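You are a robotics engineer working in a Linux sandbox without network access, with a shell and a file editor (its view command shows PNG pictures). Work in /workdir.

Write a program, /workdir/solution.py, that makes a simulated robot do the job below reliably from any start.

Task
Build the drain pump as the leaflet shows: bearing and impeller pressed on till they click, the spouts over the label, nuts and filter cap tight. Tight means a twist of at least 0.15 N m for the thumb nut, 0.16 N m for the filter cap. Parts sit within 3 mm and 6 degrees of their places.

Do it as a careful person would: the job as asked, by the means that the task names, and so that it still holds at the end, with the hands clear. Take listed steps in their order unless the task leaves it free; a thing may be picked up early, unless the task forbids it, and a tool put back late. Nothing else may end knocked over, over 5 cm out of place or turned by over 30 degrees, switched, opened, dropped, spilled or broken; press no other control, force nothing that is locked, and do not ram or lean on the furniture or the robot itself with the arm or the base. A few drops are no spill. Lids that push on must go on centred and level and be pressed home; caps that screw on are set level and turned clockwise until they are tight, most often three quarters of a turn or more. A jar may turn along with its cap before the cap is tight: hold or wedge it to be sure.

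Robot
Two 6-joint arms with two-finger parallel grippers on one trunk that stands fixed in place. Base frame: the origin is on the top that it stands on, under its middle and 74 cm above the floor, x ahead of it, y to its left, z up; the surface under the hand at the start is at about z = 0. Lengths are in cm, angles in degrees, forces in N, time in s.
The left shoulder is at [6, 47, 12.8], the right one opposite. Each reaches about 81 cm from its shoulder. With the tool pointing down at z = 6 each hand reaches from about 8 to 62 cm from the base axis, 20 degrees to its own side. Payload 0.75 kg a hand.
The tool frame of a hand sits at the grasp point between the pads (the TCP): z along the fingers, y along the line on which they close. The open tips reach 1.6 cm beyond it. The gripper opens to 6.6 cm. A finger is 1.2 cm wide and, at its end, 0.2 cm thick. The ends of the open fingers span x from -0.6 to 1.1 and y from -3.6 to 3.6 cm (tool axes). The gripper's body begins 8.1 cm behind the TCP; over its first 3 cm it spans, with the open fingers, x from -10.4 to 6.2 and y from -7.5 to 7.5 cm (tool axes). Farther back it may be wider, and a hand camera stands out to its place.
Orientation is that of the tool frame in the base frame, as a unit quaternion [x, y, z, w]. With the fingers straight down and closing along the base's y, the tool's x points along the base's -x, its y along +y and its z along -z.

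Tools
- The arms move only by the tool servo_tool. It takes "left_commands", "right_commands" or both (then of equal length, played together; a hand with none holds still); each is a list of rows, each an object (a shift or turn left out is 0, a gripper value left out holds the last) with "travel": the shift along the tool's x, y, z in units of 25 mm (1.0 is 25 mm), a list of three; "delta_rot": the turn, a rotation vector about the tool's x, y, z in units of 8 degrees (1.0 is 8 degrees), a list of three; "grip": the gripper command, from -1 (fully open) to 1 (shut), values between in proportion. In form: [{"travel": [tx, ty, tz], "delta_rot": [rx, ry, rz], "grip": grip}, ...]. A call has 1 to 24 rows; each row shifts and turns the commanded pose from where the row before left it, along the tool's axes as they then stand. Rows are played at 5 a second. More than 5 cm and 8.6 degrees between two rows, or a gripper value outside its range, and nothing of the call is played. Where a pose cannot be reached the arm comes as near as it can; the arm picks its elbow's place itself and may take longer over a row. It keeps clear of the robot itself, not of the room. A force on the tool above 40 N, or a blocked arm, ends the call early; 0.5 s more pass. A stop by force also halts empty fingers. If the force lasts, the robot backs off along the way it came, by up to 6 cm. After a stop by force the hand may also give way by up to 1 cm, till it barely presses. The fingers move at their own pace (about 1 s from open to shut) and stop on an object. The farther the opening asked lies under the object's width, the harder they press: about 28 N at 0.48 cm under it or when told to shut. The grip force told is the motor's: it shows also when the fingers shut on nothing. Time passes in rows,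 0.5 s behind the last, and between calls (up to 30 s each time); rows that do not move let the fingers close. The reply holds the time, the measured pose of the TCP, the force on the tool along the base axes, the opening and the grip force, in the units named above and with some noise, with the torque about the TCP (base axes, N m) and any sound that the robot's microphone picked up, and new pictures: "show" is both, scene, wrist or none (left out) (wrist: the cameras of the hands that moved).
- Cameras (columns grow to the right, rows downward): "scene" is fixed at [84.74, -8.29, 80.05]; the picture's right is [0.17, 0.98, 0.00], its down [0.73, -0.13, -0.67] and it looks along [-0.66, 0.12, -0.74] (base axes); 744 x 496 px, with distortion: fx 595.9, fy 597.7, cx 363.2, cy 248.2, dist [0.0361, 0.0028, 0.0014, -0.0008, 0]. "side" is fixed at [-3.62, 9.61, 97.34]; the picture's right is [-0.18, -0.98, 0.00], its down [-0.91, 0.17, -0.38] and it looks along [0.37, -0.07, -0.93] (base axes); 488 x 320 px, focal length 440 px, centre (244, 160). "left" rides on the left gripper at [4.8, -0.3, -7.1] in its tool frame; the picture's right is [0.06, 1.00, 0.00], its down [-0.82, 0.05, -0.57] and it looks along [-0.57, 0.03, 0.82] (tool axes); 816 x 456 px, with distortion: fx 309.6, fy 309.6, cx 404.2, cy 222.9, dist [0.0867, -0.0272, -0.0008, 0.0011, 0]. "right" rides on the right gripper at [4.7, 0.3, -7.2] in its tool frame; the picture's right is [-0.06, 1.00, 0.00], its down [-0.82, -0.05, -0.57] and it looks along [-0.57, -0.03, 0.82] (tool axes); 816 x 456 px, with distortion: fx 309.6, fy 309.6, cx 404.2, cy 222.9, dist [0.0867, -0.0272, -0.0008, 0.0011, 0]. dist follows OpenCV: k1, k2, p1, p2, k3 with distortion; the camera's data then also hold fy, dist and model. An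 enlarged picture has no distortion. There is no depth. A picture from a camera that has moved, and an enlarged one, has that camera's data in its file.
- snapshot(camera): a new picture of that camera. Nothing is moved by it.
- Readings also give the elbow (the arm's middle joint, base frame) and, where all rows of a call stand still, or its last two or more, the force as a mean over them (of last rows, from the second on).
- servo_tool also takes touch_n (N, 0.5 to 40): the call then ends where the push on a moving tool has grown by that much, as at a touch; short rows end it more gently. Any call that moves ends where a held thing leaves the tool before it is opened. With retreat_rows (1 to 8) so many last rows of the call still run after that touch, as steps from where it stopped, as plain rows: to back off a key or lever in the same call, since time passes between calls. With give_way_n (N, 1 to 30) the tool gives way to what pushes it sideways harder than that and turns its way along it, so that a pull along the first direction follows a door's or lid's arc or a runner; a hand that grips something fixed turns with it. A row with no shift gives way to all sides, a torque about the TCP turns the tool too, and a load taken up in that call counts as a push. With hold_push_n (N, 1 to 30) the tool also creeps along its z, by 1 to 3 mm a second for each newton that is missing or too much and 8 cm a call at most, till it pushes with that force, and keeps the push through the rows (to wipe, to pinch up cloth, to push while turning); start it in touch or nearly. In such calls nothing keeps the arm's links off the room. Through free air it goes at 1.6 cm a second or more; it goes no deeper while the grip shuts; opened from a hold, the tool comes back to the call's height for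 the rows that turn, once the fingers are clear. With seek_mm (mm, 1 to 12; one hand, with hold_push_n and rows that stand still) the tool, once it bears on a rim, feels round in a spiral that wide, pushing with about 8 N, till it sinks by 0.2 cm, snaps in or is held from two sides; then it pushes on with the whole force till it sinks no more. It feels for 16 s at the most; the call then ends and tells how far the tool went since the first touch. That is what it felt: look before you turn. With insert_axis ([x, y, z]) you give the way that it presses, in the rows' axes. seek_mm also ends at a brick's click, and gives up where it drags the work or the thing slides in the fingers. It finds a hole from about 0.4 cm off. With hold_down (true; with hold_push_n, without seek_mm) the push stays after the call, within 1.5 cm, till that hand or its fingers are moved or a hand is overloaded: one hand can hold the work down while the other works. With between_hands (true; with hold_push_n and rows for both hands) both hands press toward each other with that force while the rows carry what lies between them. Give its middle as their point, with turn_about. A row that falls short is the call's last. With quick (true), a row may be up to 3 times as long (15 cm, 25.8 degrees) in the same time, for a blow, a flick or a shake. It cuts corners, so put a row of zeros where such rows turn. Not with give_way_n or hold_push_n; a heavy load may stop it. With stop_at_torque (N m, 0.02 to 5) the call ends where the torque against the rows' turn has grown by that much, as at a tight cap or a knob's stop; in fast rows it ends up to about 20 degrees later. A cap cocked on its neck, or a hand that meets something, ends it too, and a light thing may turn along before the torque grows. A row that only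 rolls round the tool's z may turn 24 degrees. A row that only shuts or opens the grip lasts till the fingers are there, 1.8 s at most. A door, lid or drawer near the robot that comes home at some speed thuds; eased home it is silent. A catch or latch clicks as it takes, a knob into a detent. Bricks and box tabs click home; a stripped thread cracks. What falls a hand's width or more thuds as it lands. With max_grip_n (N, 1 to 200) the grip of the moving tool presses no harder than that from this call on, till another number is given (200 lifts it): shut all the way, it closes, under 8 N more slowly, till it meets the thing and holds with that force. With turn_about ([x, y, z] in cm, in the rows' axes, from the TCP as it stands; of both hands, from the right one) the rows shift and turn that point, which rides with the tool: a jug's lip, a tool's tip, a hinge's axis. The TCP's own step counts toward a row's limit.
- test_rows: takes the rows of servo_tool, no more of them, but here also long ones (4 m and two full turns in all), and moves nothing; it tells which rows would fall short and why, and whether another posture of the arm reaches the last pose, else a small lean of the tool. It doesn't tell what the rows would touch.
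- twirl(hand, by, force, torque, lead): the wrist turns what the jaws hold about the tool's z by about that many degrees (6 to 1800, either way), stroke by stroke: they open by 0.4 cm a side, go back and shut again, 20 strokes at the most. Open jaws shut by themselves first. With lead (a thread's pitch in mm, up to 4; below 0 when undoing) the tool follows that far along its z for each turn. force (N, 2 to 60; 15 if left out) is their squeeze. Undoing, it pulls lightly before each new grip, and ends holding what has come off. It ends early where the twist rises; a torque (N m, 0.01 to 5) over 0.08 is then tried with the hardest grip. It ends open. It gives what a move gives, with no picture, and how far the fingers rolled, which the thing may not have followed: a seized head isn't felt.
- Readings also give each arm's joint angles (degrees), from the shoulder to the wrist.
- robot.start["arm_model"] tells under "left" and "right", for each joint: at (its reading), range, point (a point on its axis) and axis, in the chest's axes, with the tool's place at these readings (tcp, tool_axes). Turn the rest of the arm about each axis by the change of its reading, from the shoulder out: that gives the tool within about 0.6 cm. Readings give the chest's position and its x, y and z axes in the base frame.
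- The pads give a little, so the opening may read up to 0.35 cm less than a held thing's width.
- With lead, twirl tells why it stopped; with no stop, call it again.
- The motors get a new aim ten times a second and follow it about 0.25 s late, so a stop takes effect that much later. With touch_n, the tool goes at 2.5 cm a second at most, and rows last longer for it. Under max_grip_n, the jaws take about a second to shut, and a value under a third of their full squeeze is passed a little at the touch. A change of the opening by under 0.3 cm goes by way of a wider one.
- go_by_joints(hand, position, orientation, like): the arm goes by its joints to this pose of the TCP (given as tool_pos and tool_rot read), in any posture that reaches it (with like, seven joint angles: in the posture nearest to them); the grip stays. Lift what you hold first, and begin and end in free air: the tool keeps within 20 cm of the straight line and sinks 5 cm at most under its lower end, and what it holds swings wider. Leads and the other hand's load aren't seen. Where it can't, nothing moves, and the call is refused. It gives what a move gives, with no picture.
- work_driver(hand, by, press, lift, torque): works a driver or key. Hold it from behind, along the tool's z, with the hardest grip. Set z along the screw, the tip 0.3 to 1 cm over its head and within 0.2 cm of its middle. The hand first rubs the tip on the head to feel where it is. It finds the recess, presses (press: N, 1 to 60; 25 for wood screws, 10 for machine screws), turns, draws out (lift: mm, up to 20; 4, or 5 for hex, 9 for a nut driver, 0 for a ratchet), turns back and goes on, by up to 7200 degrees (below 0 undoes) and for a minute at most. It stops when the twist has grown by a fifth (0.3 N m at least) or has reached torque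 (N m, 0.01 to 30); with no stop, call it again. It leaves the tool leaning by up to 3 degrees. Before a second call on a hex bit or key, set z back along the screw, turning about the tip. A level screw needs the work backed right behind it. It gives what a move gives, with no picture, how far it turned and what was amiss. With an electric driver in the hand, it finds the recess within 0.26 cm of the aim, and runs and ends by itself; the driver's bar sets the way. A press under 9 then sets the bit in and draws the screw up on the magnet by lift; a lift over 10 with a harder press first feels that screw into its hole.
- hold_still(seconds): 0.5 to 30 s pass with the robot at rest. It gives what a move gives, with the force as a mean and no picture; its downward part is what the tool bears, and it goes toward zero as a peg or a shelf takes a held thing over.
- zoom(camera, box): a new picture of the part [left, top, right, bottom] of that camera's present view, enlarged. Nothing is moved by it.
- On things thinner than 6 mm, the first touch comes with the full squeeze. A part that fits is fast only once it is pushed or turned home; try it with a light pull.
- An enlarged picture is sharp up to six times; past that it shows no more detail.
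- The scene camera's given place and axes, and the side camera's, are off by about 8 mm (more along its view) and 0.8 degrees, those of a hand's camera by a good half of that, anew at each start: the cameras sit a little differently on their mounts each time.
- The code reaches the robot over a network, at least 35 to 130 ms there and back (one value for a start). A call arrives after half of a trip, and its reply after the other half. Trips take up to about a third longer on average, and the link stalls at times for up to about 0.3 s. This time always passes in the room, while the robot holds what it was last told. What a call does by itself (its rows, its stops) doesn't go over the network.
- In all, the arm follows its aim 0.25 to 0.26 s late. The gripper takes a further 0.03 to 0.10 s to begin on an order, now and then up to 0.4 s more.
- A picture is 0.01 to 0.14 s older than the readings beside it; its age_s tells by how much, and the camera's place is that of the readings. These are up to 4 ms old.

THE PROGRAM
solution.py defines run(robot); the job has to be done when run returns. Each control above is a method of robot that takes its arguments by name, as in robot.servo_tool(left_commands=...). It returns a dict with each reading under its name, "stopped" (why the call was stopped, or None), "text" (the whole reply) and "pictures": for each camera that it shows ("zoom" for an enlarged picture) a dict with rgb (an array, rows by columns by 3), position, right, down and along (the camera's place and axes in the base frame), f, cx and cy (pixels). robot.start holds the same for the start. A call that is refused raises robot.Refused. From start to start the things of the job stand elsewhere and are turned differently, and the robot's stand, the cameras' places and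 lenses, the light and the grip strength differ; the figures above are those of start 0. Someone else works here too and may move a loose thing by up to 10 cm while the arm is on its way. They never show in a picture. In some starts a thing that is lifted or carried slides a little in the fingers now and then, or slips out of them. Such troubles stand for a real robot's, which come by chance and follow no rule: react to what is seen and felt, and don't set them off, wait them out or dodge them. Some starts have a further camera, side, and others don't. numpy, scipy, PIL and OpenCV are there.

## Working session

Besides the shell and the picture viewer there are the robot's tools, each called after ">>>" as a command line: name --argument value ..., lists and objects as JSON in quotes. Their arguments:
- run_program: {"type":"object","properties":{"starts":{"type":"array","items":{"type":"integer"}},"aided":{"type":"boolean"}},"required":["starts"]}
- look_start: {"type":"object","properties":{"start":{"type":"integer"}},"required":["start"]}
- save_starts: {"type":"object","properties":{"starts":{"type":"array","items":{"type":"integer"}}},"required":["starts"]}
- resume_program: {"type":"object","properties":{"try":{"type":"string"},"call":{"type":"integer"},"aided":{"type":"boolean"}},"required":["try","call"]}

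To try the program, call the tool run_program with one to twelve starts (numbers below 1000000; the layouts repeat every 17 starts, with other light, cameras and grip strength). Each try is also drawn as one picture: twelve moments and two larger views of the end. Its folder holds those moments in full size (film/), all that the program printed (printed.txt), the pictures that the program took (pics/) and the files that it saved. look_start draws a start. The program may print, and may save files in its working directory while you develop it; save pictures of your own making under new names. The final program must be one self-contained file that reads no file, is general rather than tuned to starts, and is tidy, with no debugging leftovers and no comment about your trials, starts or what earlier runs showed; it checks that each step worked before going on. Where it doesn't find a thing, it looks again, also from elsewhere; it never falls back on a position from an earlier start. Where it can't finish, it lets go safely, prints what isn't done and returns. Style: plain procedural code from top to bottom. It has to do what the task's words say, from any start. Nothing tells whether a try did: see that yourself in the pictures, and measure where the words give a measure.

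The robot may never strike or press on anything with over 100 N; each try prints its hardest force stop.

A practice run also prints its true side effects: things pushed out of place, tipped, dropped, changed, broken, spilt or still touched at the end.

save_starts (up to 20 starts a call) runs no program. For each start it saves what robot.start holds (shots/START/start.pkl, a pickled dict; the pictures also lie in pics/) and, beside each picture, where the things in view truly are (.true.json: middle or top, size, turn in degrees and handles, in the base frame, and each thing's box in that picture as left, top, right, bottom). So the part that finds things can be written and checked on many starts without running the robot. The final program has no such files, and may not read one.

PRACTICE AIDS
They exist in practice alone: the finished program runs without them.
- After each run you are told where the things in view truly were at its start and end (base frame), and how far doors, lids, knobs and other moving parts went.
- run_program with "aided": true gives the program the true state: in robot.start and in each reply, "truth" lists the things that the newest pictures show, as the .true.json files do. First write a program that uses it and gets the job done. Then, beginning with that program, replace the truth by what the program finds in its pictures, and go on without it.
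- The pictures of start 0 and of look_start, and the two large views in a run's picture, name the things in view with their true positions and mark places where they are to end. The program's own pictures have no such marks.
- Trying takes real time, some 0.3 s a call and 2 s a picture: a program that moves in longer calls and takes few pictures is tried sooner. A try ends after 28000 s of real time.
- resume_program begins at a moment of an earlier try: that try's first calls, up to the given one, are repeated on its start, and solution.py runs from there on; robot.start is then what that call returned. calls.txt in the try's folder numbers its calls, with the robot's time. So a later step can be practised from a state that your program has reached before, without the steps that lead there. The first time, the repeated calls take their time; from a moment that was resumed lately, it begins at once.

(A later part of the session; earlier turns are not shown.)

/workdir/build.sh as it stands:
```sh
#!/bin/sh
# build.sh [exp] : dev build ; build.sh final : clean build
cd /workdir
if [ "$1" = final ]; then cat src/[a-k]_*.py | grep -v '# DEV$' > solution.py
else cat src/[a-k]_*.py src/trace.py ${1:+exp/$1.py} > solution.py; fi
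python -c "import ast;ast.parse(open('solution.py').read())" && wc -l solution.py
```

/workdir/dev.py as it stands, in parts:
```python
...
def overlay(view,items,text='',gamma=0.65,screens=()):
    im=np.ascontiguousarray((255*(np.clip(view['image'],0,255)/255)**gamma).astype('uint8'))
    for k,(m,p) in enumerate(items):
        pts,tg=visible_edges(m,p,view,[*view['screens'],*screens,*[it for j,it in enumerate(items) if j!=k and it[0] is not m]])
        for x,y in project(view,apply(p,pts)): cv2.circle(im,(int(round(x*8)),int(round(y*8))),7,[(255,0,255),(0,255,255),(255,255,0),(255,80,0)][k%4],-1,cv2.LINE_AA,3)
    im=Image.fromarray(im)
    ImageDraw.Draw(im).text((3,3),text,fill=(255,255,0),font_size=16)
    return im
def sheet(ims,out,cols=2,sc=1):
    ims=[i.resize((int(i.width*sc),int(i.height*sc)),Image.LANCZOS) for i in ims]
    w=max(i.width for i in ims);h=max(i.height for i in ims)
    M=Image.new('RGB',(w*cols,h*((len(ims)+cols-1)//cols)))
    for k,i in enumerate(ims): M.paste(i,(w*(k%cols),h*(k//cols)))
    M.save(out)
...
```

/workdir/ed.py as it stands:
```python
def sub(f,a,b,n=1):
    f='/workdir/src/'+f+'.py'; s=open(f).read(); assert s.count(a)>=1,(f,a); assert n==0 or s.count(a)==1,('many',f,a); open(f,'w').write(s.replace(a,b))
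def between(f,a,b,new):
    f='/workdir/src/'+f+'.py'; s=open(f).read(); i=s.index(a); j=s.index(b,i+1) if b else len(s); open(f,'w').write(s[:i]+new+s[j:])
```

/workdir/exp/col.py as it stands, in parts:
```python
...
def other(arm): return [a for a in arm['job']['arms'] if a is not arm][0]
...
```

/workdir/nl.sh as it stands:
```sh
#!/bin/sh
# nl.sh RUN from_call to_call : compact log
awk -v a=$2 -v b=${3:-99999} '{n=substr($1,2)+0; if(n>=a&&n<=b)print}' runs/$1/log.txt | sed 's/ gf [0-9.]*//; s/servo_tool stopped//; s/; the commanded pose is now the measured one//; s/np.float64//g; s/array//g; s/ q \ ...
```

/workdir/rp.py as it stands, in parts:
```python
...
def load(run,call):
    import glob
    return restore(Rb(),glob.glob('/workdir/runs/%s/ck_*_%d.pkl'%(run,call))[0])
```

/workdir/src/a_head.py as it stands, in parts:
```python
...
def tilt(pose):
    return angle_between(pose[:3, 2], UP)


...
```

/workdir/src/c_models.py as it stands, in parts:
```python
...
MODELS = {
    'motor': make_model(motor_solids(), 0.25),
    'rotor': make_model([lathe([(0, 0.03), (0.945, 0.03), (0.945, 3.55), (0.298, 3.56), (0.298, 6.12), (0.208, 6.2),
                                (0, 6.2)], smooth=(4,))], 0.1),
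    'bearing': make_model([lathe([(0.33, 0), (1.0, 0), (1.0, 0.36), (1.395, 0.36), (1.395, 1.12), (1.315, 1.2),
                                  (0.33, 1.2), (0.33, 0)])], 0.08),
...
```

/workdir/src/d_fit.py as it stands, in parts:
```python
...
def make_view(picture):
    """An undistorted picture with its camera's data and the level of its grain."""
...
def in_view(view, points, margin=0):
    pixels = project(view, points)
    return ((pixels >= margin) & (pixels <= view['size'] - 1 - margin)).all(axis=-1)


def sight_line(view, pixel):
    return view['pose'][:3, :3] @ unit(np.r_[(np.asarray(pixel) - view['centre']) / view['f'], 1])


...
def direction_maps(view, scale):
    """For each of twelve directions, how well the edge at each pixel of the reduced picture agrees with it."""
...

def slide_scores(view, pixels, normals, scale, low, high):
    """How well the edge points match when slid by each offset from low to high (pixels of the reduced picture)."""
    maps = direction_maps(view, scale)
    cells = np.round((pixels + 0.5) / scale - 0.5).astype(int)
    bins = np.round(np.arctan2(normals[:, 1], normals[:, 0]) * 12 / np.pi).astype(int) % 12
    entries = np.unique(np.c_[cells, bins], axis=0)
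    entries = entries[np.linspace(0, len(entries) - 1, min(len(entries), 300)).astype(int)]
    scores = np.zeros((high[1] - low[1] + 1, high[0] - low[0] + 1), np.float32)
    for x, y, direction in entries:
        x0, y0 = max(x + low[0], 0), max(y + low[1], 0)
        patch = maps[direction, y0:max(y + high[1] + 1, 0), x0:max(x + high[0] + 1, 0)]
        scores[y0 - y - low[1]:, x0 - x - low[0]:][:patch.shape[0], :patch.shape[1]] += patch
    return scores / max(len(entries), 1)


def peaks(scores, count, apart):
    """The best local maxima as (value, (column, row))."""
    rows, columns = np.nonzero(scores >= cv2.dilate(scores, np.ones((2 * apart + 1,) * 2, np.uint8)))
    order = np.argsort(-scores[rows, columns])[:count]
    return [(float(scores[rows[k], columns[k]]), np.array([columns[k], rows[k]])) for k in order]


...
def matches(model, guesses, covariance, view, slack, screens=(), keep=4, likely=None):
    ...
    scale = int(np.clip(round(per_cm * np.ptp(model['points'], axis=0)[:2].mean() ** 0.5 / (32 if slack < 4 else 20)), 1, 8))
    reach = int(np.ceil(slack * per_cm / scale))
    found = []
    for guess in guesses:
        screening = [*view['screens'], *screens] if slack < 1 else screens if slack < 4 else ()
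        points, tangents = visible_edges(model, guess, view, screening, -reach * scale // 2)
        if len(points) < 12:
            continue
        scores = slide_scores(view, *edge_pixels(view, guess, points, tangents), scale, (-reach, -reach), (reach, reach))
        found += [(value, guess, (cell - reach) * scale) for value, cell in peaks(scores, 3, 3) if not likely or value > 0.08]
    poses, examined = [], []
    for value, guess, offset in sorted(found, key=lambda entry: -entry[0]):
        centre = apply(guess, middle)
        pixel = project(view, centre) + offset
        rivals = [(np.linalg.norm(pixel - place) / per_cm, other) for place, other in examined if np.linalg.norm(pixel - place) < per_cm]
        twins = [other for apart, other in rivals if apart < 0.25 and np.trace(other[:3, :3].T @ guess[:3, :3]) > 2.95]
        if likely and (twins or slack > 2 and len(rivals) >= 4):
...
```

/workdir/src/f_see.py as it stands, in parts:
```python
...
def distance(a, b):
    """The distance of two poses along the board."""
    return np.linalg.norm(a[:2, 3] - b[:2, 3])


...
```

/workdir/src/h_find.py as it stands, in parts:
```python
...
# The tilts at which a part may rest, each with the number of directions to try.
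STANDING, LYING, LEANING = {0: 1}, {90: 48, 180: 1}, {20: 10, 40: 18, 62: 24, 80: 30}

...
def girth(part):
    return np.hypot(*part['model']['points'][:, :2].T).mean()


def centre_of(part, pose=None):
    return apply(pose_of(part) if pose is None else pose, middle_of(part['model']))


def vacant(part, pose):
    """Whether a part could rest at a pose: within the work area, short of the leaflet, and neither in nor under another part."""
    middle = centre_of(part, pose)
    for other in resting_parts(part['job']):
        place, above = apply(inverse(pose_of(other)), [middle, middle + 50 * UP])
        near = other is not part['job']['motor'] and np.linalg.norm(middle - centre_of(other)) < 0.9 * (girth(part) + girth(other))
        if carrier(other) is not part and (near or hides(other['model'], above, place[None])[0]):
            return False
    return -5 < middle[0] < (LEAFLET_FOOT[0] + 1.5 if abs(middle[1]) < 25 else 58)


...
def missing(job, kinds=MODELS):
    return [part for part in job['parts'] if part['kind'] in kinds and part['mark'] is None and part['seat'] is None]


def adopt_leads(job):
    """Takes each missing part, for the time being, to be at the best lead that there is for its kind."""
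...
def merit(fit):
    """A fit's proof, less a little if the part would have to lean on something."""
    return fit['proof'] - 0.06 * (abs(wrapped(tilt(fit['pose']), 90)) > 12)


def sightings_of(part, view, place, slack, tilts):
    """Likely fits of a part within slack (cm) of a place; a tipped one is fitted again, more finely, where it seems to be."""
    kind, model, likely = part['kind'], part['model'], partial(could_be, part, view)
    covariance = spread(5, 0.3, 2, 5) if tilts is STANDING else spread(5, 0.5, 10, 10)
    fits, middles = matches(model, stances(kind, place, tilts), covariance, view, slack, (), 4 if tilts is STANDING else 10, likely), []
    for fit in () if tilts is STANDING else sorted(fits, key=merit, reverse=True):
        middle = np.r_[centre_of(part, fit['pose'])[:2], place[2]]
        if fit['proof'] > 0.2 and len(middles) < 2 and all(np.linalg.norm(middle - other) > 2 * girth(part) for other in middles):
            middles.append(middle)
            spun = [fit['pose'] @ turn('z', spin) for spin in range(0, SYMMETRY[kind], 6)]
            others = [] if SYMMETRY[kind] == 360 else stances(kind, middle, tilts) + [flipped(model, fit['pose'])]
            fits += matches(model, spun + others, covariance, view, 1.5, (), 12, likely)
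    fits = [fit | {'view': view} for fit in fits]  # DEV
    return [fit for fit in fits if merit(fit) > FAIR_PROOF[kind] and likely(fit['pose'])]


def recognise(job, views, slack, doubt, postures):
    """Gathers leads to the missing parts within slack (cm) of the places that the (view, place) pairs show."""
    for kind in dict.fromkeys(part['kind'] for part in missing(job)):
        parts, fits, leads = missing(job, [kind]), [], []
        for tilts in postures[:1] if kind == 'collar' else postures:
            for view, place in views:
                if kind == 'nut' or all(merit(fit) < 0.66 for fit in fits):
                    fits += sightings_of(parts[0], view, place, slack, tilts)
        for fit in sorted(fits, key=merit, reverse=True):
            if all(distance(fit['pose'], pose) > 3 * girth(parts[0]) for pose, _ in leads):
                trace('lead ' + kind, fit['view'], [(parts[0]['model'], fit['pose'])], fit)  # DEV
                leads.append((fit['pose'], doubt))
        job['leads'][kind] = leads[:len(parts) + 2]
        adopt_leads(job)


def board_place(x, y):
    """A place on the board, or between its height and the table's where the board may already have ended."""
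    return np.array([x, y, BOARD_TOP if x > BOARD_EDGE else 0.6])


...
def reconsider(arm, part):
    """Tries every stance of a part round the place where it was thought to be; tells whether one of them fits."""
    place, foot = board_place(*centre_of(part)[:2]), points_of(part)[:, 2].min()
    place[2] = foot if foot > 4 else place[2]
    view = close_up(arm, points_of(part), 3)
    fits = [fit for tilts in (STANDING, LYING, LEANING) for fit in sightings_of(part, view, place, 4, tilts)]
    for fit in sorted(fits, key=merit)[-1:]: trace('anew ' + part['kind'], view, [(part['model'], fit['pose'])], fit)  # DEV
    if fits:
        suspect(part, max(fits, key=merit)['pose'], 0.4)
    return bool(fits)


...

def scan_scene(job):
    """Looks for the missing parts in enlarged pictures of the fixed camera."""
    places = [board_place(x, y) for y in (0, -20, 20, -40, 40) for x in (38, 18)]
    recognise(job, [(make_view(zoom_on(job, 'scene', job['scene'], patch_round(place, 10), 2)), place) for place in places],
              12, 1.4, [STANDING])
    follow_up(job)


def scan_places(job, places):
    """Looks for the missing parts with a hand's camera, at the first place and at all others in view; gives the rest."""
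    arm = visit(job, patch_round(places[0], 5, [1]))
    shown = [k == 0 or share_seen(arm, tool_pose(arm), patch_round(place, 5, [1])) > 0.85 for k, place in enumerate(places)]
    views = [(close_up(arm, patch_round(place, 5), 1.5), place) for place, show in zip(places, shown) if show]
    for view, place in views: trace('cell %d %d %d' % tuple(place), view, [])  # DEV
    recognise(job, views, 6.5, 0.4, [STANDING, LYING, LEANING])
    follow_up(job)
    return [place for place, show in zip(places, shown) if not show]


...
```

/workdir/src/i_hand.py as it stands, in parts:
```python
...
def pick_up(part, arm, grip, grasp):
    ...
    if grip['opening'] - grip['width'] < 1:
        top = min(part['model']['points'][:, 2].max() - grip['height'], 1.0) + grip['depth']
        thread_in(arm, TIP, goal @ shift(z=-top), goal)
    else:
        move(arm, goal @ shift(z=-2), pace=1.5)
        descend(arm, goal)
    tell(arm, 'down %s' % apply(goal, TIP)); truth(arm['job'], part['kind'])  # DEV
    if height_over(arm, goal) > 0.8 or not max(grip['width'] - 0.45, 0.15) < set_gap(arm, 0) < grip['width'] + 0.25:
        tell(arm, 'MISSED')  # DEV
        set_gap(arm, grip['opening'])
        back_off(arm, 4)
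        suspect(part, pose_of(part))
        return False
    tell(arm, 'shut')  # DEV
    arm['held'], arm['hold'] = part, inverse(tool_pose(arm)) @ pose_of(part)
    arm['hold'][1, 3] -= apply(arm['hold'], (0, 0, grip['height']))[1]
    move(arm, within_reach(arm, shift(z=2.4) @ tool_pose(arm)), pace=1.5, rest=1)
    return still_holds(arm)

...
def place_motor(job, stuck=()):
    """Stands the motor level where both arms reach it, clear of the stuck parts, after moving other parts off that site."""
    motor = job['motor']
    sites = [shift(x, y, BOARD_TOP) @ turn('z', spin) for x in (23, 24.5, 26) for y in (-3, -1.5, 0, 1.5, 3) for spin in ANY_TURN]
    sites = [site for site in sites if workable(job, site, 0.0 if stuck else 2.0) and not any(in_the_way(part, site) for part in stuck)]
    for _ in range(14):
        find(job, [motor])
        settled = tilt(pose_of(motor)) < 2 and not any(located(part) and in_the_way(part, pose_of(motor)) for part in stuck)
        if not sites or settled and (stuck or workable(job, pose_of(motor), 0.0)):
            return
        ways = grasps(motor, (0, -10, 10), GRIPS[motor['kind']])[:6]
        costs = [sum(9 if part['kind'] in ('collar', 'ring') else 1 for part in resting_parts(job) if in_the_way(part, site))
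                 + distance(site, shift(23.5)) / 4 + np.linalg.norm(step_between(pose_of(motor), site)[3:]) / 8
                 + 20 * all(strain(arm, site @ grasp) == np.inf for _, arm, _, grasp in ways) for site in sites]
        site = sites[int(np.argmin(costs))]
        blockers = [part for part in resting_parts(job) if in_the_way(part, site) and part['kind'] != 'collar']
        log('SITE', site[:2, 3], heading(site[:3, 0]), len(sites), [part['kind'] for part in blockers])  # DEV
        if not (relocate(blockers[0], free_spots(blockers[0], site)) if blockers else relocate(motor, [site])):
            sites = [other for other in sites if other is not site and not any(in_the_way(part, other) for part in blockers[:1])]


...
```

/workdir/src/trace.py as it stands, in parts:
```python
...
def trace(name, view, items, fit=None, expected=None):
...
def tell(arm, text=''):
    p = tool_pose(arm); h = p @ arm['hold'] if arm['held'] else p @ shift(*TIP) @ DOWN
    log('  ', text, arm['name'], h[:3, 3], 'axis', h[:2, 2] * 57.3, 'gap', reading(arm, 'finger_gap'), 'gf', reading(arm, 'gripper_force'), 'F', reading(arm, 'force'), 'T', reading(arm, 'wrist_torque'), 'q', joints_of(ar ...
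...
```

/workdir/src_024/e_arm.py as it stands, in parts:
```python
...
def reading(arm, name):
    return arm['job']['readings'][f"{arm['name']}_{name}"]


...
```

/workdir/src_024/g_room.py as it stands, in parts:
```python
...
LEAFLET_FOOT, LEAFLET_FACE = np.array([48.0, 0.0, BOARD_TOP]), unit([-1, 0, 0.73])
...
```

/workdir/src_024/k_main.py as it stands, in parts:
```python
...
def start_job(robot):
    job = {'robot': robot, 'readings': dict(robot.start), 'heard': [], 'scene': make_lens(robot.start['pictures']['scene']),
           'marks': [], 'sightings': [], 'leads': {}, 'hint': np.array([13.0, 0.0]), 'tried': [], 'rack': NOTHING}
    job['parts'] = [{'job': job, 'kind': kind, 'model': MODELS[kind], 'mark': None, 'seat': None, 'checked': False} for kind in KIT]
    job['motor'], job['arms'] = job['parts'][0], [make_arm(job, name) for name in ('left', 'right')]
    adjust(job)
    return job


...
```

```bash
cd /workdir && PYTHONPATH=. python - <<'E'
from ed import *
between('d_fit','def slide_scores','def peaks','''def slide_scores(view, pixels, normals, scale, reach, strict):
    """How well the edge points match when slid by each offset within reach (pixels of the reduced picture).

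    A strict match needs the edges across the prevailing direction as well as those along it.
    """
    maps = direction_maps(view, scale)
    cells = np.round((pixels + 0.5) / scale - 0.5).astype(int)
    bins = np.round(np.arctan2(normals[:, 1], normals[:, 0]) * 12 / np.pi).astype(int) % 12
    entries = np.unique(np.c_[cells, bins], axis=0)
    entries = entries[np.linspace(0, len(entries) - 1, min(len(entries), 300)).astype(int)]
    doubled = np.exp(1j * np.pi / 6 * entries[:, 2])
    across = ((doubled * doubled.sum().conjugate()).real < 0).astype(int)
    sums = np.zeros((2, 2 * reach + 1, 2 * reach + 1), np.float32)
    for (x, y, direction), group in zip(entries, across):
        x0, y0 = max(x - reach, 0), max(y - reach, 0)
        patch = maps[direction, y0:max(y + reach + 1, 0), x0:max(x + reach + 1, 0)]
        sums[group, y0 - y + reach:, x0 - x + reach:][:patch.shape[0], :patch.shape[1]] += patch
    weakest = np.minimum(sums[0] / (len(across) - across.sum() + 1), sums[1] / (across.sum() + 1))
    scores = sums.sum(axis=0) / len(entries)
    return ((scores + weakest) / 2).astype(np.float32) if strict else scores


''')
sub('d_fit',"scale, (-reach, -reach), (reach, reach))","scale, reach, bool(likely))")
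E
./build.sh; python rt.py; ls runs/024_start16/pics | grep '^2[12].*png' | tr '\n' ' '
```

```text
1996 solution.py
{'motor': np.float64(4.75), 'rotor': np.float64(0.8), 'bearing': np.float64(1.16), 'impeller': np.float64(1.17), 'ring': np.float64(2.94), 'housing': np.float64(4.31), 'nut': np.float64(0.88), 'filter': np.float64(1.76), 'cap': np.float64(2.45), 'collar': np.float64(1.23), 'pump': np.float64(4.58)}
024_start0 130 cell 33 15 0 1.9s no 0.39 t87 | no 0.38 t87 | no 0.38 t79 | no 0.37 t82
024_start0 248 cell 33 15 0 1.9s OK 0.73 t92 | OK 0.73 t92 | OK 0.73 t92 | OK 0.73 t92
024_start5 413 cell 33 15 0 2.1s OK 0.46 t84 | OK 0.45 t84 | no 0.42 t87 | no 0.39 t78
024_start5 419 cell 33 5 0 1.6s OK 0.41 t91 | OK 0.37 t86 | OK 0.37 t86 | OK 0.37 t91
024_start15 109 cell 25 0 0 1.8s no 0.36 t93
024_start15 151 cell 33 -5 0 1.8s OK 0.72 t84 | OK 0.71 t84 | OK 0.64 t80 | no 0.50 t95
024_start15 335 cell 33 -5 0 1.7s no 0.43 t81 | no 0.43 t81 | no 0.43 t81 | no 0.40 t90
024_start15 468 cell 33 -5 0 1.7s no 0.42 t90 | no 0.42 t90 | no 0.41 t82 | no 0.41 t82
024_start2 128 cell 13 15 0 2.1s 
024_start2 336 cell 13 15 0 2.4s OK 0.74 t91 | OK 0.55 t78 | OK 0.55 t78 | OK 0.53 t86
024_start2 434 cell 13 15 0 2.4s OK 0.75 t91 | OK 0.75 t91 | OK 0.56 t90 | OK 0.53 t79
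024_start2 575 cell 13 15 0 2.3s OK 0.67 t90 | OK 0.67 t90 | OK 0.58 t90 | OK 0.57 t90
024_start2 685 cell 13 15 0 2.2s OK 0.74 t91 | OK 0.73 t91 | OK 0.55 t90 | OK 0.54 t78
024_start2 754 cell 13 15 0 2.5s OK 0.75 t91 | OK 0.55 t91 | OK 0.54 t91 | OK 0.53 t78
024_start2 908 cell 13 15 0 2.6s OK 0.63 t90 | OK 0.62 t90 | OK 0.51 t91 | OK 0.51 t92
024_start11 122 cell 43 -15 0 2.2s OK 0.54 t89
024_start16 94 cell 25 -5 0 11.8s 
024_start16 95 cell 33 -5 0 11.5s 
024_start16 105 cell 33 -15 0 10.7s OK 0.81 t45 | OK 0.61 t45 | OK 0.56 t45 | OK 0.52 t45
024_start16 141 cell 33 -5 0 9.9s 
024_start16 142 cell 33 -15 0 8.0s 
210_zoom.png 211_zoom.png 220_zoom.png 221_zoom.png 225_zoom.png 
```

```bash
cd /workdir && PYTHONPATH=. python - <<'E'
from ed import *
sub('d_fit',"((scores + weakest) / 2).astype(np.float32)","(0.65 * scores + 0.35 * weakest).astype(np.float32)")
sub('h_find',"4 if tilts is STANDING else 10, likely","5 if tilts is STANDING else 20, likely")
sub('h_find',"len(middles) < 2 and","len(middles) < 3 and")
E
./build.sh; python rt.py; cat > rt4.py <<'E'
from rc import *
import json,time
kind='housing'; m=MODELS[kind]; ims=[]
job={'parts':[],'arms':[],'motor':None}; part={'job':job,'kind':kind,'model':m}
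import glob
for p in sorted(glob.glob('runs/024_start16/pics/*_zoom.png')):
    d=json.load(open(p[:-3]+'json')); n=int(p.split('/')[-1][:3])
    if n<206 or d['position'][2]<60: continue
    d['rgb']=np.array(Image.open(p).convert('RGB')); v=make_view(d); mid=np.array([29.1,-9,5])
    if not in_view(v,mid,60): continue
    ray=sight_line(v,v['size']/2); e=v['pose'][:3,3]; place=e+ray*(2.5-e[2])/ray[2]; place[2]=.9
    t0=time.time(); fits=sorted(sightings_of(part,v,place,12,LEANING),key=merit,reverse=True)
    print(n,place,time.time()-t0,[(round(f['proof'],2),round(tilt(f['pose']))) for f in fits]); ims.append(overlay(v,[(m,f['pose']) for f in fits[:1]]))
if ims: sheet(ims,'pics/m.png',2,.8)
E
python rt4.py
```

```text
1996 solution.py
{'motor': np.float64(4.75), 'rotor': np.float64(0.8), 'bearing': np.float64(1.16), 'impeller': np.float64(1.17), 'ring': np.float64(2.94), 'housing': np.float64(4.31), 'nut': np.float64(0.88), 'filter': np.float64(1.76), 'cap': np.float64(2.45), 'collar': np.float64(1.23), 'pump': np.float64(4.58)}
024_start0 130 cell 33 15 0 2.8s OK 0.56 t101 | OK 0.46 t99 | no 0.39 t87 | no 0.38 t87
024_start0 248 cell 33 15 0 2.8s OK 0.73 t92 | OK 0.73 t92 | OK 0.73 t92 | OK 0.73 t92
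024_start5 413 cell 33 15 0 2.7s no 0.42 t87 | no 0.38 t88 | no 0.38 t95 | no 0.37 t86
024_start5 419 cell 33 5 0 2.5s OK 0.37 t87 | OK 0.37 t86 | OK 0.37 t92 | OK 0.37 t86
024_start15 109 cell 25 0 0 2.8s no 0.36 t91 | no 0.36 t93
024_start15 151 cell 33 -5 0 3.9s OK 0.72 t84 | OK 0.71 t84 | OK 0.71 t84 | OK 0.71 t84
024_start15 335 cell 33 -5 0 3.9s OK 0.68 t85 | OK 0.68 t83 | no 0.46 t93 | no 0.43 t81
024_start15 468 cell 33 -5 0 3.9s OK 0.69 t85 | OK 0.68 t85 | no 0.44 t93 | no 0.43 t97
024_start2 128 cell 13 15 0 4.6s OK 0.61 t89 | OK 0.56 t82 | OK 0.56 t97 | OK 0.54 t94
024_start2 336 cell 13 15 0 3.6s OK 0.74 t91 | OK 0.74 t91 | OK 0.74 t91 | OK 0.55 t78
024_start2 434 cell 13 15 0 3.9s OK 0.75 t91 | OK 0.75 t91 | OK 0.56 t90 | OK 0.53 t79
024_start2 575 cell 13 15 0 3.1s OK 0.67 t90 | OK 0.67 t90 | OK 0.58 t90 | OK 0.50 t91
024_start2 685 cell 13 15 0 3.0s OK 0.74 t91 | OK 0.73 t91 | OK 0.55 t90 | OK 0.53 t78
024_start2 754 cell 13 15 0 3.0s OK 0.75 t91 | OK 0.55 t91 | OK 0.54 t91 | OK 0.53 t78
024_start2 908 cell 13 15 0 3.2s OK 0.63 t90 | OK 0.62 t90 | OK 0.62 t90 | OK 0.62 t88
024_start11 122 cell 43 -15 0 4.3s OK 0.54 t89 | OK 0.54 t89 | OK 0.54 t89
024_start16 94 cell 25 -5 0 13.5s 
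024_start16 95 cell 33 -5 0 9.0s 
024_start16 105 cell 33 -15 0 9.9s OK 0.81 t45 | OK 0.61 t45 | OK 0.56 t45 | OK 0.52 t45
024_start16 141 cell 33 -5 0 9.7s 
024_start16 142 cell 33 -15 0 10.9s 
247 [37.97  0.33  0.9 ] 11.996278285980225 [(np.float64(0.81), 46), (np.float64(0.81), 46), (np.float64(0.78), 46), (np.float64(0.78), 46), (np.float64(0.65), 46), (np.float64(0.61), 46), (np.float64(0.56), 46), (np.float64(0.54), 46), (np.float64(0.48), 42)]
248 [18.04  0.29  0.9 ] 13.006412029266357 [(np.float64(0.83), 46), (np.float64(0.68), 46), (np.float64(0.64), 46), (np.float64(0.57), 45)]
249 [ 38.09 -21.44   0.9 ] 12.352329969406128 []
250 [ 18.06 -21.21   0.9 ] 12.768097400665283 []
334 [37.97  0.33  0.9 ] 13.066575527191162 [(np.float64(0.82), 46), (np.float64(0.81), 46), (np.float64(0.78), 46), (np.float64(0.78), 46), (np.float64(0.65), 46), (np.float64(0.62), 46), (np.float64(0.59), 46), (np.float64(0.58), 46), (np.float64(0.58), 46), (np.float64(0.51), 46), (np.float64(0.51), 46), (np.float64(0.49), 42)]
335 [18.04  0.29  0.9 ] 16.24118709564209 [(np.float64(0.53), 43)]
336 [ 38.09 -21.44   0.9 ] 11.791653633117676 []
337 [ 18.06 -21.21   0.9 ] 12.545992612838745 []
446 [37.97  0.33  0.9 ] 13.214860677719116 [(np.float64(0.82), 46), (np.float64(0.82), 46), (np.float64(0.79), 46), (np.float64(0.65), 46), (np.float64(0.61), 46), (np.float64(0.6), 46), (np.float64(0.6), 46), (np.float64(0.58), 46), (np.float64(0.57), 46), (np.float64(0.52), 46), (np.float64(0.52), 46), (np.float64(0.5), 46)]
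447 [18.04  0.29  0.9 ] 14.544312953948975 [(np.float64(0.54), 43)]
448 [ 38.09 -21.44   0.9 ] 10.740562915802002 []
449 [ 18.06 -21.21   0.9 ] 13.96805214881897 []
```

```bash
cd /workdir && PYTHONPATH=. python - <<'E'
from ed import *
between('h_find','def recognise','def board_place','''def distinct(fits, apart):
    """The best of the fits at each place, the best first."""
    kept = []
    for fit in sorted(fits, key=merit, reverse=True):
        kept += [fit] * all(distance(fit['pose'], other['pose']) > apart for other in kept)
    return kept


def recognise(job, views, slack, doubt, postures):
    """Gathers leads to the missing parts within slack (cm) of the places that the (view, place) pairs show."""
    for kind in dict.fromkeys(part['kind'] for part in missing(job)):
        parts, fits = missing(job, [kind]), []
        for tilts in [STANDING] if kind == 'collar' else postures:
            for view, place in views:
                if sum(merit(fit) > (0.5 if kind == 'housing' else 0.66) for fit in fits) < len(parts):
                    fits = distinct(fits + sightings_of(parts[0], view, place, slack, tilts), 3 * girth(parts[0]))
        for fit in fits[:len(parts) + 2]: trace('lead ' + kind, fit['view'], [(parts[0]['model'], fit['pose'])], fit)  # DEV
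        job['leads'][kind] = [(fit['pose'], doubt) for fit in fits[:len(parts) + 2]]
        adopt_leads(job)


''')
sub('h_find','def scan_scene(job):','def scan_scene(job, postures):')
sub('h_find','12, 1.4, [STANDING])','12, 1.4, postures)')
sub('h_find','            scan_scene(job)','            scan_scene(job, POSTURES)')
sub('h_find','6.5, 0.4, [STANDING, LYING, LEANING])','6.5, 0.4, POSTURES)')
sub('h_find','for tilts in (STANDING, LYING, LEANING) for','for tilts in POSTURES for')
sub('h_find','STANDING, LYING, LEANING = {0: 1}','POSTURES = STANDING, LYING, LEANING = {0: 1}')
sub('k_main','scan_scene(job)','scan_scene(job, [STANDING])')
sub('j_fit','''    for _ in range(14):
        part = max''','''    for _ in range(24):
        part = max''')
E
grep -n "  !" runs/024_start13/log.txt | grep -v "heard" | cut -c1-220 | head; grep -n "CHECKP" runs/024_start13/log.txt
```

```text
303:[341 488s]    ! servo_tool None ['the left tool went since the first touch: [-0.36, 0.23, -0.01]']
335:[376 534s]    ! servo_tool stopped in row 2 (left hand): the force on the tool passed its limit at 40 N (the readings are from after the stop); the commanded pose is now the measured one []
423:[470 671s]    ! snapshot None ['taken']
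431:[477 679s]    ! snapshot None ['taken']
435:[480 688s]    ! snapshot None ['taken']
439:[483 697s]    ! snapshot None ['taken']
443:[486 705s]    ! snapshot None ['taken']
447:[489 714s]    ! snapshot None ['taken']
451:[492 722s]    ! snapshot None ['taken']
455:[495 731s]    ! snapshot None ['taken']
82:[73 81s] CHECKPOINT motor real 201 cpu 34
132:[129 165s] CHECKPOINT rotor real 318 cpu 42
155:[158 206s] CHECKPOINT bearing real 372 cpu 44
194:[213 275s] CHECKPOINT impeller real 475 cpu 47
319:[354 503s] CHECKPOINT ring real 769 cpu 71
375:[422 601s] CHECKPOINT housing real 890 cpu 78
394:[443 633s] CHECKPOINT nut real 936 cpu 80
546:[582 854s] CHECKPOINT nut real 1457 cpu 92
669:[689 1039s] CHECKPOINT nut real 1858 cpu 100
791:[794 1230s] CHECKPOINT filter real 2235 cpu 107
855:[875 1357s] CHECKPOINT cap real 2406 cpu 116
```

```bash
cd /workdir && W=170 ./nl.sh 024_start13 213 262 | grep -v "#\|rivals" | head -24; W=170 ./nl.sh 024_start13 354 400 | grep -v "rivals" | head -36
```

```text
[213 275s] MISFIT bearing felt True seen (([ 0.01, -0.01, 0.04]), (1.6))
[213 275s] CHECKPOINT impeller real 475 cpu 47
[213 275s] FIT impeller left lean 15.00
[217 284s] down [16.51 10.9 1.43] left [16.51 10.87 1.39] axis [-13.07 -7.46] gap 3.17 F [0.5, -1.9, 3.3] T [0.11, 0.06, -0.05] q6 -58.7
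[218 286s] MISSED left [16.54 10.84 1.33] axis [-12.99 -7.33] gap 1.80 F [-0.3, -2.2, 4.7] T [0.06, 0.0, -0.05] q6 -58.7
[221 293s] VISIT left [16.42 10.85 1.51] [15.39 17.71 17.67]
[226 293s] FIT impeller left lean 15.00
[231 306s] down [16.52 10.57 1.54] left [16.44 10.66 1.45] axis [-6.99 12.89] gap 3.19 F [-0.7, 0.6, 3.3] T [0.1, 0.08, 0.1] q6 -159.4
[232 307s] MISSED left [16.49 10.68 1.44] axis [-6.91 12.83] gap 1.85 F [-0.5, 1.4, 4.4] T [0.12, -0.01, 0.11] q6 -159.5
[236 317s] VISIT left [16.47 10.66 1.62] [14.52 22.45 17.77]
[241 317s] FIT impeller left lean 15.00
[245 327s] down [16.54 10.8 1.46] left [16.49 10.8 1.5 ] axis [-12.74 -7.25] gap 3.19 F [-0.5, -1.4, 3.0] T [0.16, 0.04, -0.03] q6 -60.2
[246 328s] MISSED left [16.54 10.83 1.43] axis [-12.8 -7.4] gap 2.14 F [0.3, -0.1, 3.7] T [0.0, 0.08, -0.03] q6 -60.1
[249 335s] VISIT left [16.45 10.76 1.54] [15.36 17.68 17.78]
[254 335s] FIT impeller left lean 15.00
[258 347s] down [16.35 10.81 1.55] left [16.43 10.64 1.56] axis [12.32 8.48] gap 3.19 F [1.0, -1.0, 3.6] T [0.08, 0.0, 0.04] q6 86.3
[259 348s] MISSED left [16.39 10.62 1.54] axis [12.23 8.44] gap 1.85 F [1.0, -1.6, 5.4] T [0.05, 0.03, 0.01] q6 86.4
[262 357s] VISIT left [16.44 10.87 1.63] [15.26 17.62 17.75]
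[354 503s] #153 fitted impeller s=0.81 n=335 [24.96 0.08 6.37] tilt 0.1 d [-0.03 0.04 -0.02 -0.03 0.07 -0.24]
[354 503s] MISFIT impeller felt True seen (([ 0.05, -0.02, -0.02]), (0.1))
[354 503s] CHECKPOINT ring real 769 cpu 71
[354 503s] FIT ring left lean 15.00
[356 508s] #154 ring s=0.82 n=271 [34.76 15.04 1.67] tilt 0.3 d [ 0. 0.02 0. 0.3 0.1 -1.15]
[360 513s] trimmed [34.79 15. 2.11] left [35.01 14.81 3. ] axis [ 9.34 -10.41] gap 6.60 F [5.3, -4.9, -1.6] T [0.01, 0.13, -0.07] q6 0.4
[361 515s] down [34.7 15.09 1.64] left [34.75 15.16 1.82] axis [ 10.16 -11. ] gap 6.60 F [7.2, -9.7, -0.3] T [0.1, -0.05, 0.04] q6 0.2
[362 516s] shut left [34.73 15.24 1.83] axis [ 10.33 -10.92] gap 6.07 F [4.4, -6.1, 0.2] T [0.07, -0.14, 0.07] q6 0.3
[365 521s] #155 held ring s=0.89 n=262 [24.93 -0.21 8.44] tilt 1.3 d [-0.02 0.09 0.03 -0.3 -0.15 -0.03]
[366 521s] #156 motor s=0.73 n=691 [24.96 0.02 0.88] tilt 0.2 d [-0.03 -0.02 -0.01 -0.06 0.17 0.02]
[370 527s] trimmed [24.97 0.02 6.3 ] left [24.89 -0.05 6.96] axis [ 0.2 -0.06] gap 6.07 F [-3.3, 12.9, -1.9] T [-0.08, 0.06, -0.14] q6 -32.9
[371 528s] neared 0.42 left [24.91 -0.16 6.72] axis [0.15 0.03] gap 6.07 F [-0.9, 3.2, 1.4] T [0.12, 0.01, -0.03] q6 
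[372 529s] entered -0.31 left [24.87 -0.07 5.99] axis [ 0.39 -0.82] gap 6.07 F [-0.8, 3.5, 5.4] T [0.13, 0.19, -0.08] q6 -32.9
[373 531s] again -0.45 left [24.88 -0.04 5.85] axis [ 0.45 -1.07] gap 6.07 F [1.2, -4.7, 12.0] T [0.17, 0.2, -0.03] q6 -32.9
[375 533s] pressed 0.34 left [24.88 0. 5.84] axis [ 0.22 -0.97] gap 6.07 F [-1.2, 4.5, 18.6] T [-0.09, 0.15, -0.01] q6 -32.8
[376 534s] ! in row 2 (left hand): the force on the tool passed its limit at 40 N (the readings are from after the stop) []
[378 536s] #157 motor s=0.73 n=753 [24.97 -0. 0.9 ] tilt 0.2 d [ 0. -0.02 0. 0.03 0.1 -0.05]
[379 536s] #158 fitted ring s=0.88 n=129 [24.95 -0.01 5.48] tilt 3.7 d [-0.02 -0.01 -0.01 3.69 -0.27 -0.05]
[379 536s] MISFIT ring felt False seen (([ 0.01, 0.02, -0.01]), (3.7))
[379 536s] RELOCATE ring right 2.25 lean 10.00 tool tilt 13.65 to 0
[382 548s] #159 rough ring s=0.80 n=174 [24.89 0.08 5.52] tilt 0.7 d [-0.07 0.1 0.04 -3.6 -0.44 -0.04]
[383 548s] #160 ring s=0.78 n=174 [24.89 0.09 5.52] tilt 0.6 d [-0.06 0.1 0.04 -3.7 -0.4 -0.07]
[386 552s] trimmed [24.88 0.06 5.95] right [24.93 0.13 6.57] axis [-3.04 -9.66] gap 6.55 F [-2.8, -6.9, 0.8] T [-0.14, -0.01, 0.04] q6 
[387 554s] down [24.9 0.14 5.48] right [24.81 0.35 5.63] axis [ -3.3 -10.03] gap 6.55 F [3.3, 9.0, 0.7] T [-0.13, 0.06, -0.05] q6 -8.1
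[388 556s] shut right [24.86 0.31 5.65] axis [-3.37 -9.94] gap 6.07 F [1.3, 3.3, 0.3] T [0.11, 0.05, -0.07] q6 -8.1
[390 557s] #161 held ring s=0.81 n=264 [24.73 -0.12 7.36] tilt 5.4 d [ 0.02 0. 0.02 -4.77 0.9 -0.04]
[392 561s] #162 held ring s=0.88 n=264 [ 40.14 -10.01 3.47] tilt 0.8 d [ 0. 0. -0. -0.05 0.02 0. ]
[394 564s] set down right [40.07 -9.7 1.18] axis [-0.46 -0.41] gap 6.07 F [-1.6, 0.0, 13.8] T [-0.47, -0.15, -0.15] q6 2.9
[398 572s] VISIT right [40.07 -9.7 1.15] [ 34.77 -14.22 17.26]
[399 572s] #163 rough ring s=0.88 n=277 [40.02 -9.6 1.04] tilt 0.5 d [-0.05 0.1 0.14 -0.12 -0.5 0.01]
[400 572s] #164 ring s=0.86 n=277 [40.02 -9.6 1.05] tilt 0.5 d [-0.05 0.1 0.15 -0.14 -0.5 -0.01]
[400 572s] FIT ring right lean 15.00
```

```bash
cd /workdir && PYTHONPATH=. python - <<'E'
from ed import *
sub('h_find','''    return -5 < middle[0] < (LEAFLET_FOOT[0] + 1.5 if abs(middle[1]) < 25 else 58)
''','''    empty_grips = sum(np.linalg.norm(middle - place) < 1.5 for place in part['job']['empty'])
    return empty_grips < 3 and -5 < middle[0] < (LEAFLET_FOOT[0] + 1.5 if abs(middle[1]) < 25 else 58)
''')
sub('h_find','''"""Whether a part could rest at a pose: within the work area, short of the leaflet, and neither in nor under another part."""''','''"""Whether a part could rest at a pose: short of the leaflet, not in or under another part, nor where grips found nothing."""''')
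sub('i_hand','''        tell(arm, 'MISSED')  # DEV
''','''        tell(arm, 'MISSED')  # DEV
        part['job']['empty'] += [centre_of(part)] * (reading(arm, 'finger_gap') < 0.15)
''')
sub('k_main',"'tried': [], ","'tried': [], 'empty': [], ")
E
./build.sh; cat mock.py | head -80; python mock.py 0 5 2>&1 | tail -12
```

```text
2003 solution.py
"""kinematic mock: checks planning logic on all layouts. usage: mock.py start..."""
import sys, pickle, json, os, time, glob, traceback
os.environ['OPENBLAS_NUM_THREADS']='1'
import numpy as np
def one(n):
    S={}
    exec(compile(open('/workdir/solution.py').read(),'solution.py','exec'),S)
    g=type('G',(),{k:staticmethod(v) if callable(v) else v for k,v in S.items() if not k.startswith('__')})
    os.makedirs('/tmp/mock/%d'%n,exist_ok=True); os.chdir('/tmp/mock/%d'%n)
    if os.path.exists('log.txt'): os.remove('log.txt')
    start=pickle.load(open('/workdir/shots/%d/start.pkl'%n,'rb'))
    seen={}
    for f in glob.glob('/workdir/shots/%d/pics/*.true.json'%n):
        for t in json.load(open(f))['things']:
            if t['name'] in S['_NAMES']: seen[t['name'],tuple(t['centre'])]=t
    W=[]
    for t in seen.values():
        k=S['_NAMES'][t['name']]; p=g.truth_pose(t)
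        if t['tilt']>2:
            p=g.shift(*t['centre'])@g.turn('y',-t['tilt'])@g.turn('z',t['yaw'])@g.shift(*-g.middle_of(S['MODELS'][k]))@g.shift(y={'motor':-1.1}.get(k,0))
        W.append({'kind':k,'pose':p,'turned':0})
    if len(W)!=11: print('only',[w['kind'] for w in W])
    ring=[w for w in W if w['kind']=='ring'][0]
    W.append({'kind':'collar','pose':g.shift(ring['pose'][0,3]-9.3,ring['pose'][1,3]-4.6,0.9)})
    hits={}
    class R:
        class Refused(Exception): pass
        def __init__(s):
            s.start=start; s.t=0; s.A={}
            for a in('left','right'):
                p=g.shift(*start[a+'_tool_pos']); p[:3,:3]=S['Rotation'].from_quat(start[a+'_tool_rot']).as_matrix()
                s.A[a]={'p':p,'gap':6.6,'held':None,'T':0.1,'mount':g.inverse(p)@g.camera_pose(start['pictures'][a])}
        def reply(s,stopped=None,text=''):
            r={'time_s':s.t,'stopped':stopped,'text':text or 'time_s','pictures':{'zoom':None}}
            for a,A in s.A.items():
                r.update({a+'_tool_pos':A['p'][:3,3].tolist(),a+'_tool_rot':S['Rotation'].from_matrix(A['p'][:3,:3]).as_quat().tolist(),a+'_finger_gap':A['gap'],a+'_force':[0,0,0],a+'_wrist_torque':[0,0,A['T']],a+'_gripper_force':0})
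            return r
        def zoom(s,camera,box):
            s.t+=.15; r=s.reply(); p=dict(start['pictures'][camera]); h,w=p['rgb'].shape[:2]; json.dumps(box)
            assert 0<=box[0]<box[2]<=w and 0<=box[1]<box[3]<=h,box
            z=w/(box[2]-box[0]); p.update(f=p['f']*z,cx=(p['cx']-box[0])*z,cy=(p['cy']-box[1])*z,dist=None)
            if camera in s.A:
                c=s.A[camera]['p']@s.A[camera]['mount']; p.update(position=c[:3,3],right=c[:3,0],down=c[:3,1],along=c[:3,2])
            r['pictures']={'zoom':p}; return r
        def servo_tool(s,**k):
            a='left' if 'left_commands' in k else 'right'; A=s.A[a]; rows=k[a+'_commands']; text=''
            json.dumps(k)
            assert 1<=len(rows)<=24
            s.t+=.6
            for r in rows:
                s.t+=.2
                tr=np.array(r.get('travel',[0,0,0]))*2.5; ro=np.array(r.get('delta_rot',[0,0,0]))*8.
                assert np.linalg.norm(tr)<=5 and (np.linalg.norm(ro)<=8.6 or (not tr.any() and not ro[:2].any() and abs(ro[2])<=24)),r
                if 'grip' in r:
                    want=(1-r['grip'])*3.3; tip=g.apply(A['p'],S['TIP'])
                    if len(rows)==1: s.t+=.6
                    if want>A['gap'] or not A['held']:
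                        if A['held']:
                            w=A['held']; A['held']=None; w['on']=w['pose'][2,3]>8
                            low=g.apply(w['pose'],S['MODELS'][w['kind']]['points'])[:,2].min()
                            if low<1.3 and g.tilt(w['pose'])<45 and (w['kind']!='rotor' or g.distance(w['pose'],W[[x['kind'] for x in W].index('motor')]['pose'])>1): w['pose']=g.swung(g.shift(z=.9-w['pose'][2,3])@w['pose'],w['pose'][:3,2],S['UP'])
                        old=A['gap']; A['gap']=want
                        for w in W:
                            for G in (S['GRIPS'].get(w['kind']),S['SIDE_GRIPS'].get(w['kind'])):
                                if G and want<G['width']<old and not w.get('buried') and np.linalg.norm(g.apply(w['pose'],(0,0,G['height']))-tip)<(1.9 if w['kind']=='cap' else 1.0) and G['width']-.1>A['gap']:
                                    A['gap']=G['width']-.1; A['held']=w; A['hold']=g.inverse(A['p'])@w['pose']
                d=g.shift(*tr); d[:3,:3]=S['Rotation'].from_rotvec(np.radians(ro)).as_matrix()
                before=A['p']; A['p']=A['p']@d; w=A['held']; A['T']=.1*np.sign(ro[2]) if ro[2] else A['T']
                if w and w['kind'] in('nut','cap') and not tr.any() and ro[2]>0:
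                    w['turned']+=ro[2]; full={'nut':2300,'cap':1080}[w['kind']]
                    w['pose'][2,3]=.9+S['THREADS'][w['kind']]['tight']+.7*max(0,1-w['turned']/full)
                    if w['turned']>full:
                        A['T']=.4
                        if 'stop_at_torque' in k: return s.reply('torque')
                elif w and tr.any() and not w.get('on'):
                    z=w['pose'][2,3]; w['pose']=A['p']@A['hold']
                    if w['kind'] in S['CLICKING'] and z>S['HEIGHTS'][w['kind']][1]+.9>w['pose'][2,3]: text='heard: snap'
                for pose in (A['p'],g.nudged(before,g.step_between(before,A['p'])/2)):
                  for o in W:
                    if o is not w and not o.get('buried') and g.distance(o['pose'],pose)<22:
0 calls 20 t 13 cpu 0 visits 0 reloc [] hits {}
    fits = distinct(fits + sightings_of(parts[0], view, place, slack, tilts), 3 * girth(parts[0]))
                           ~~~~~~~~~~~~^^^^^^^^^^^^^^^^^^^^^^^^^^^^^^^^^^^^^
  File "solution.py", line 1190, in sightings_of
    return [fit for fit in fits if merit(fit) > FAIR_PROOF[kind] and likely(fit['pose'])]
                                   ~~~~~^^^^^
  File "solution.py", line 1174, in merit
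    return fit['proof'] - 0.06 * (abs(wrapped(tilt(fit['pose']), 90)) > 12)
           ~~~^^^^^^^^^
KeyError: 'proof'

5 calls 20 t 13 cpu 0 visits 0 reloc [] hits {}
```

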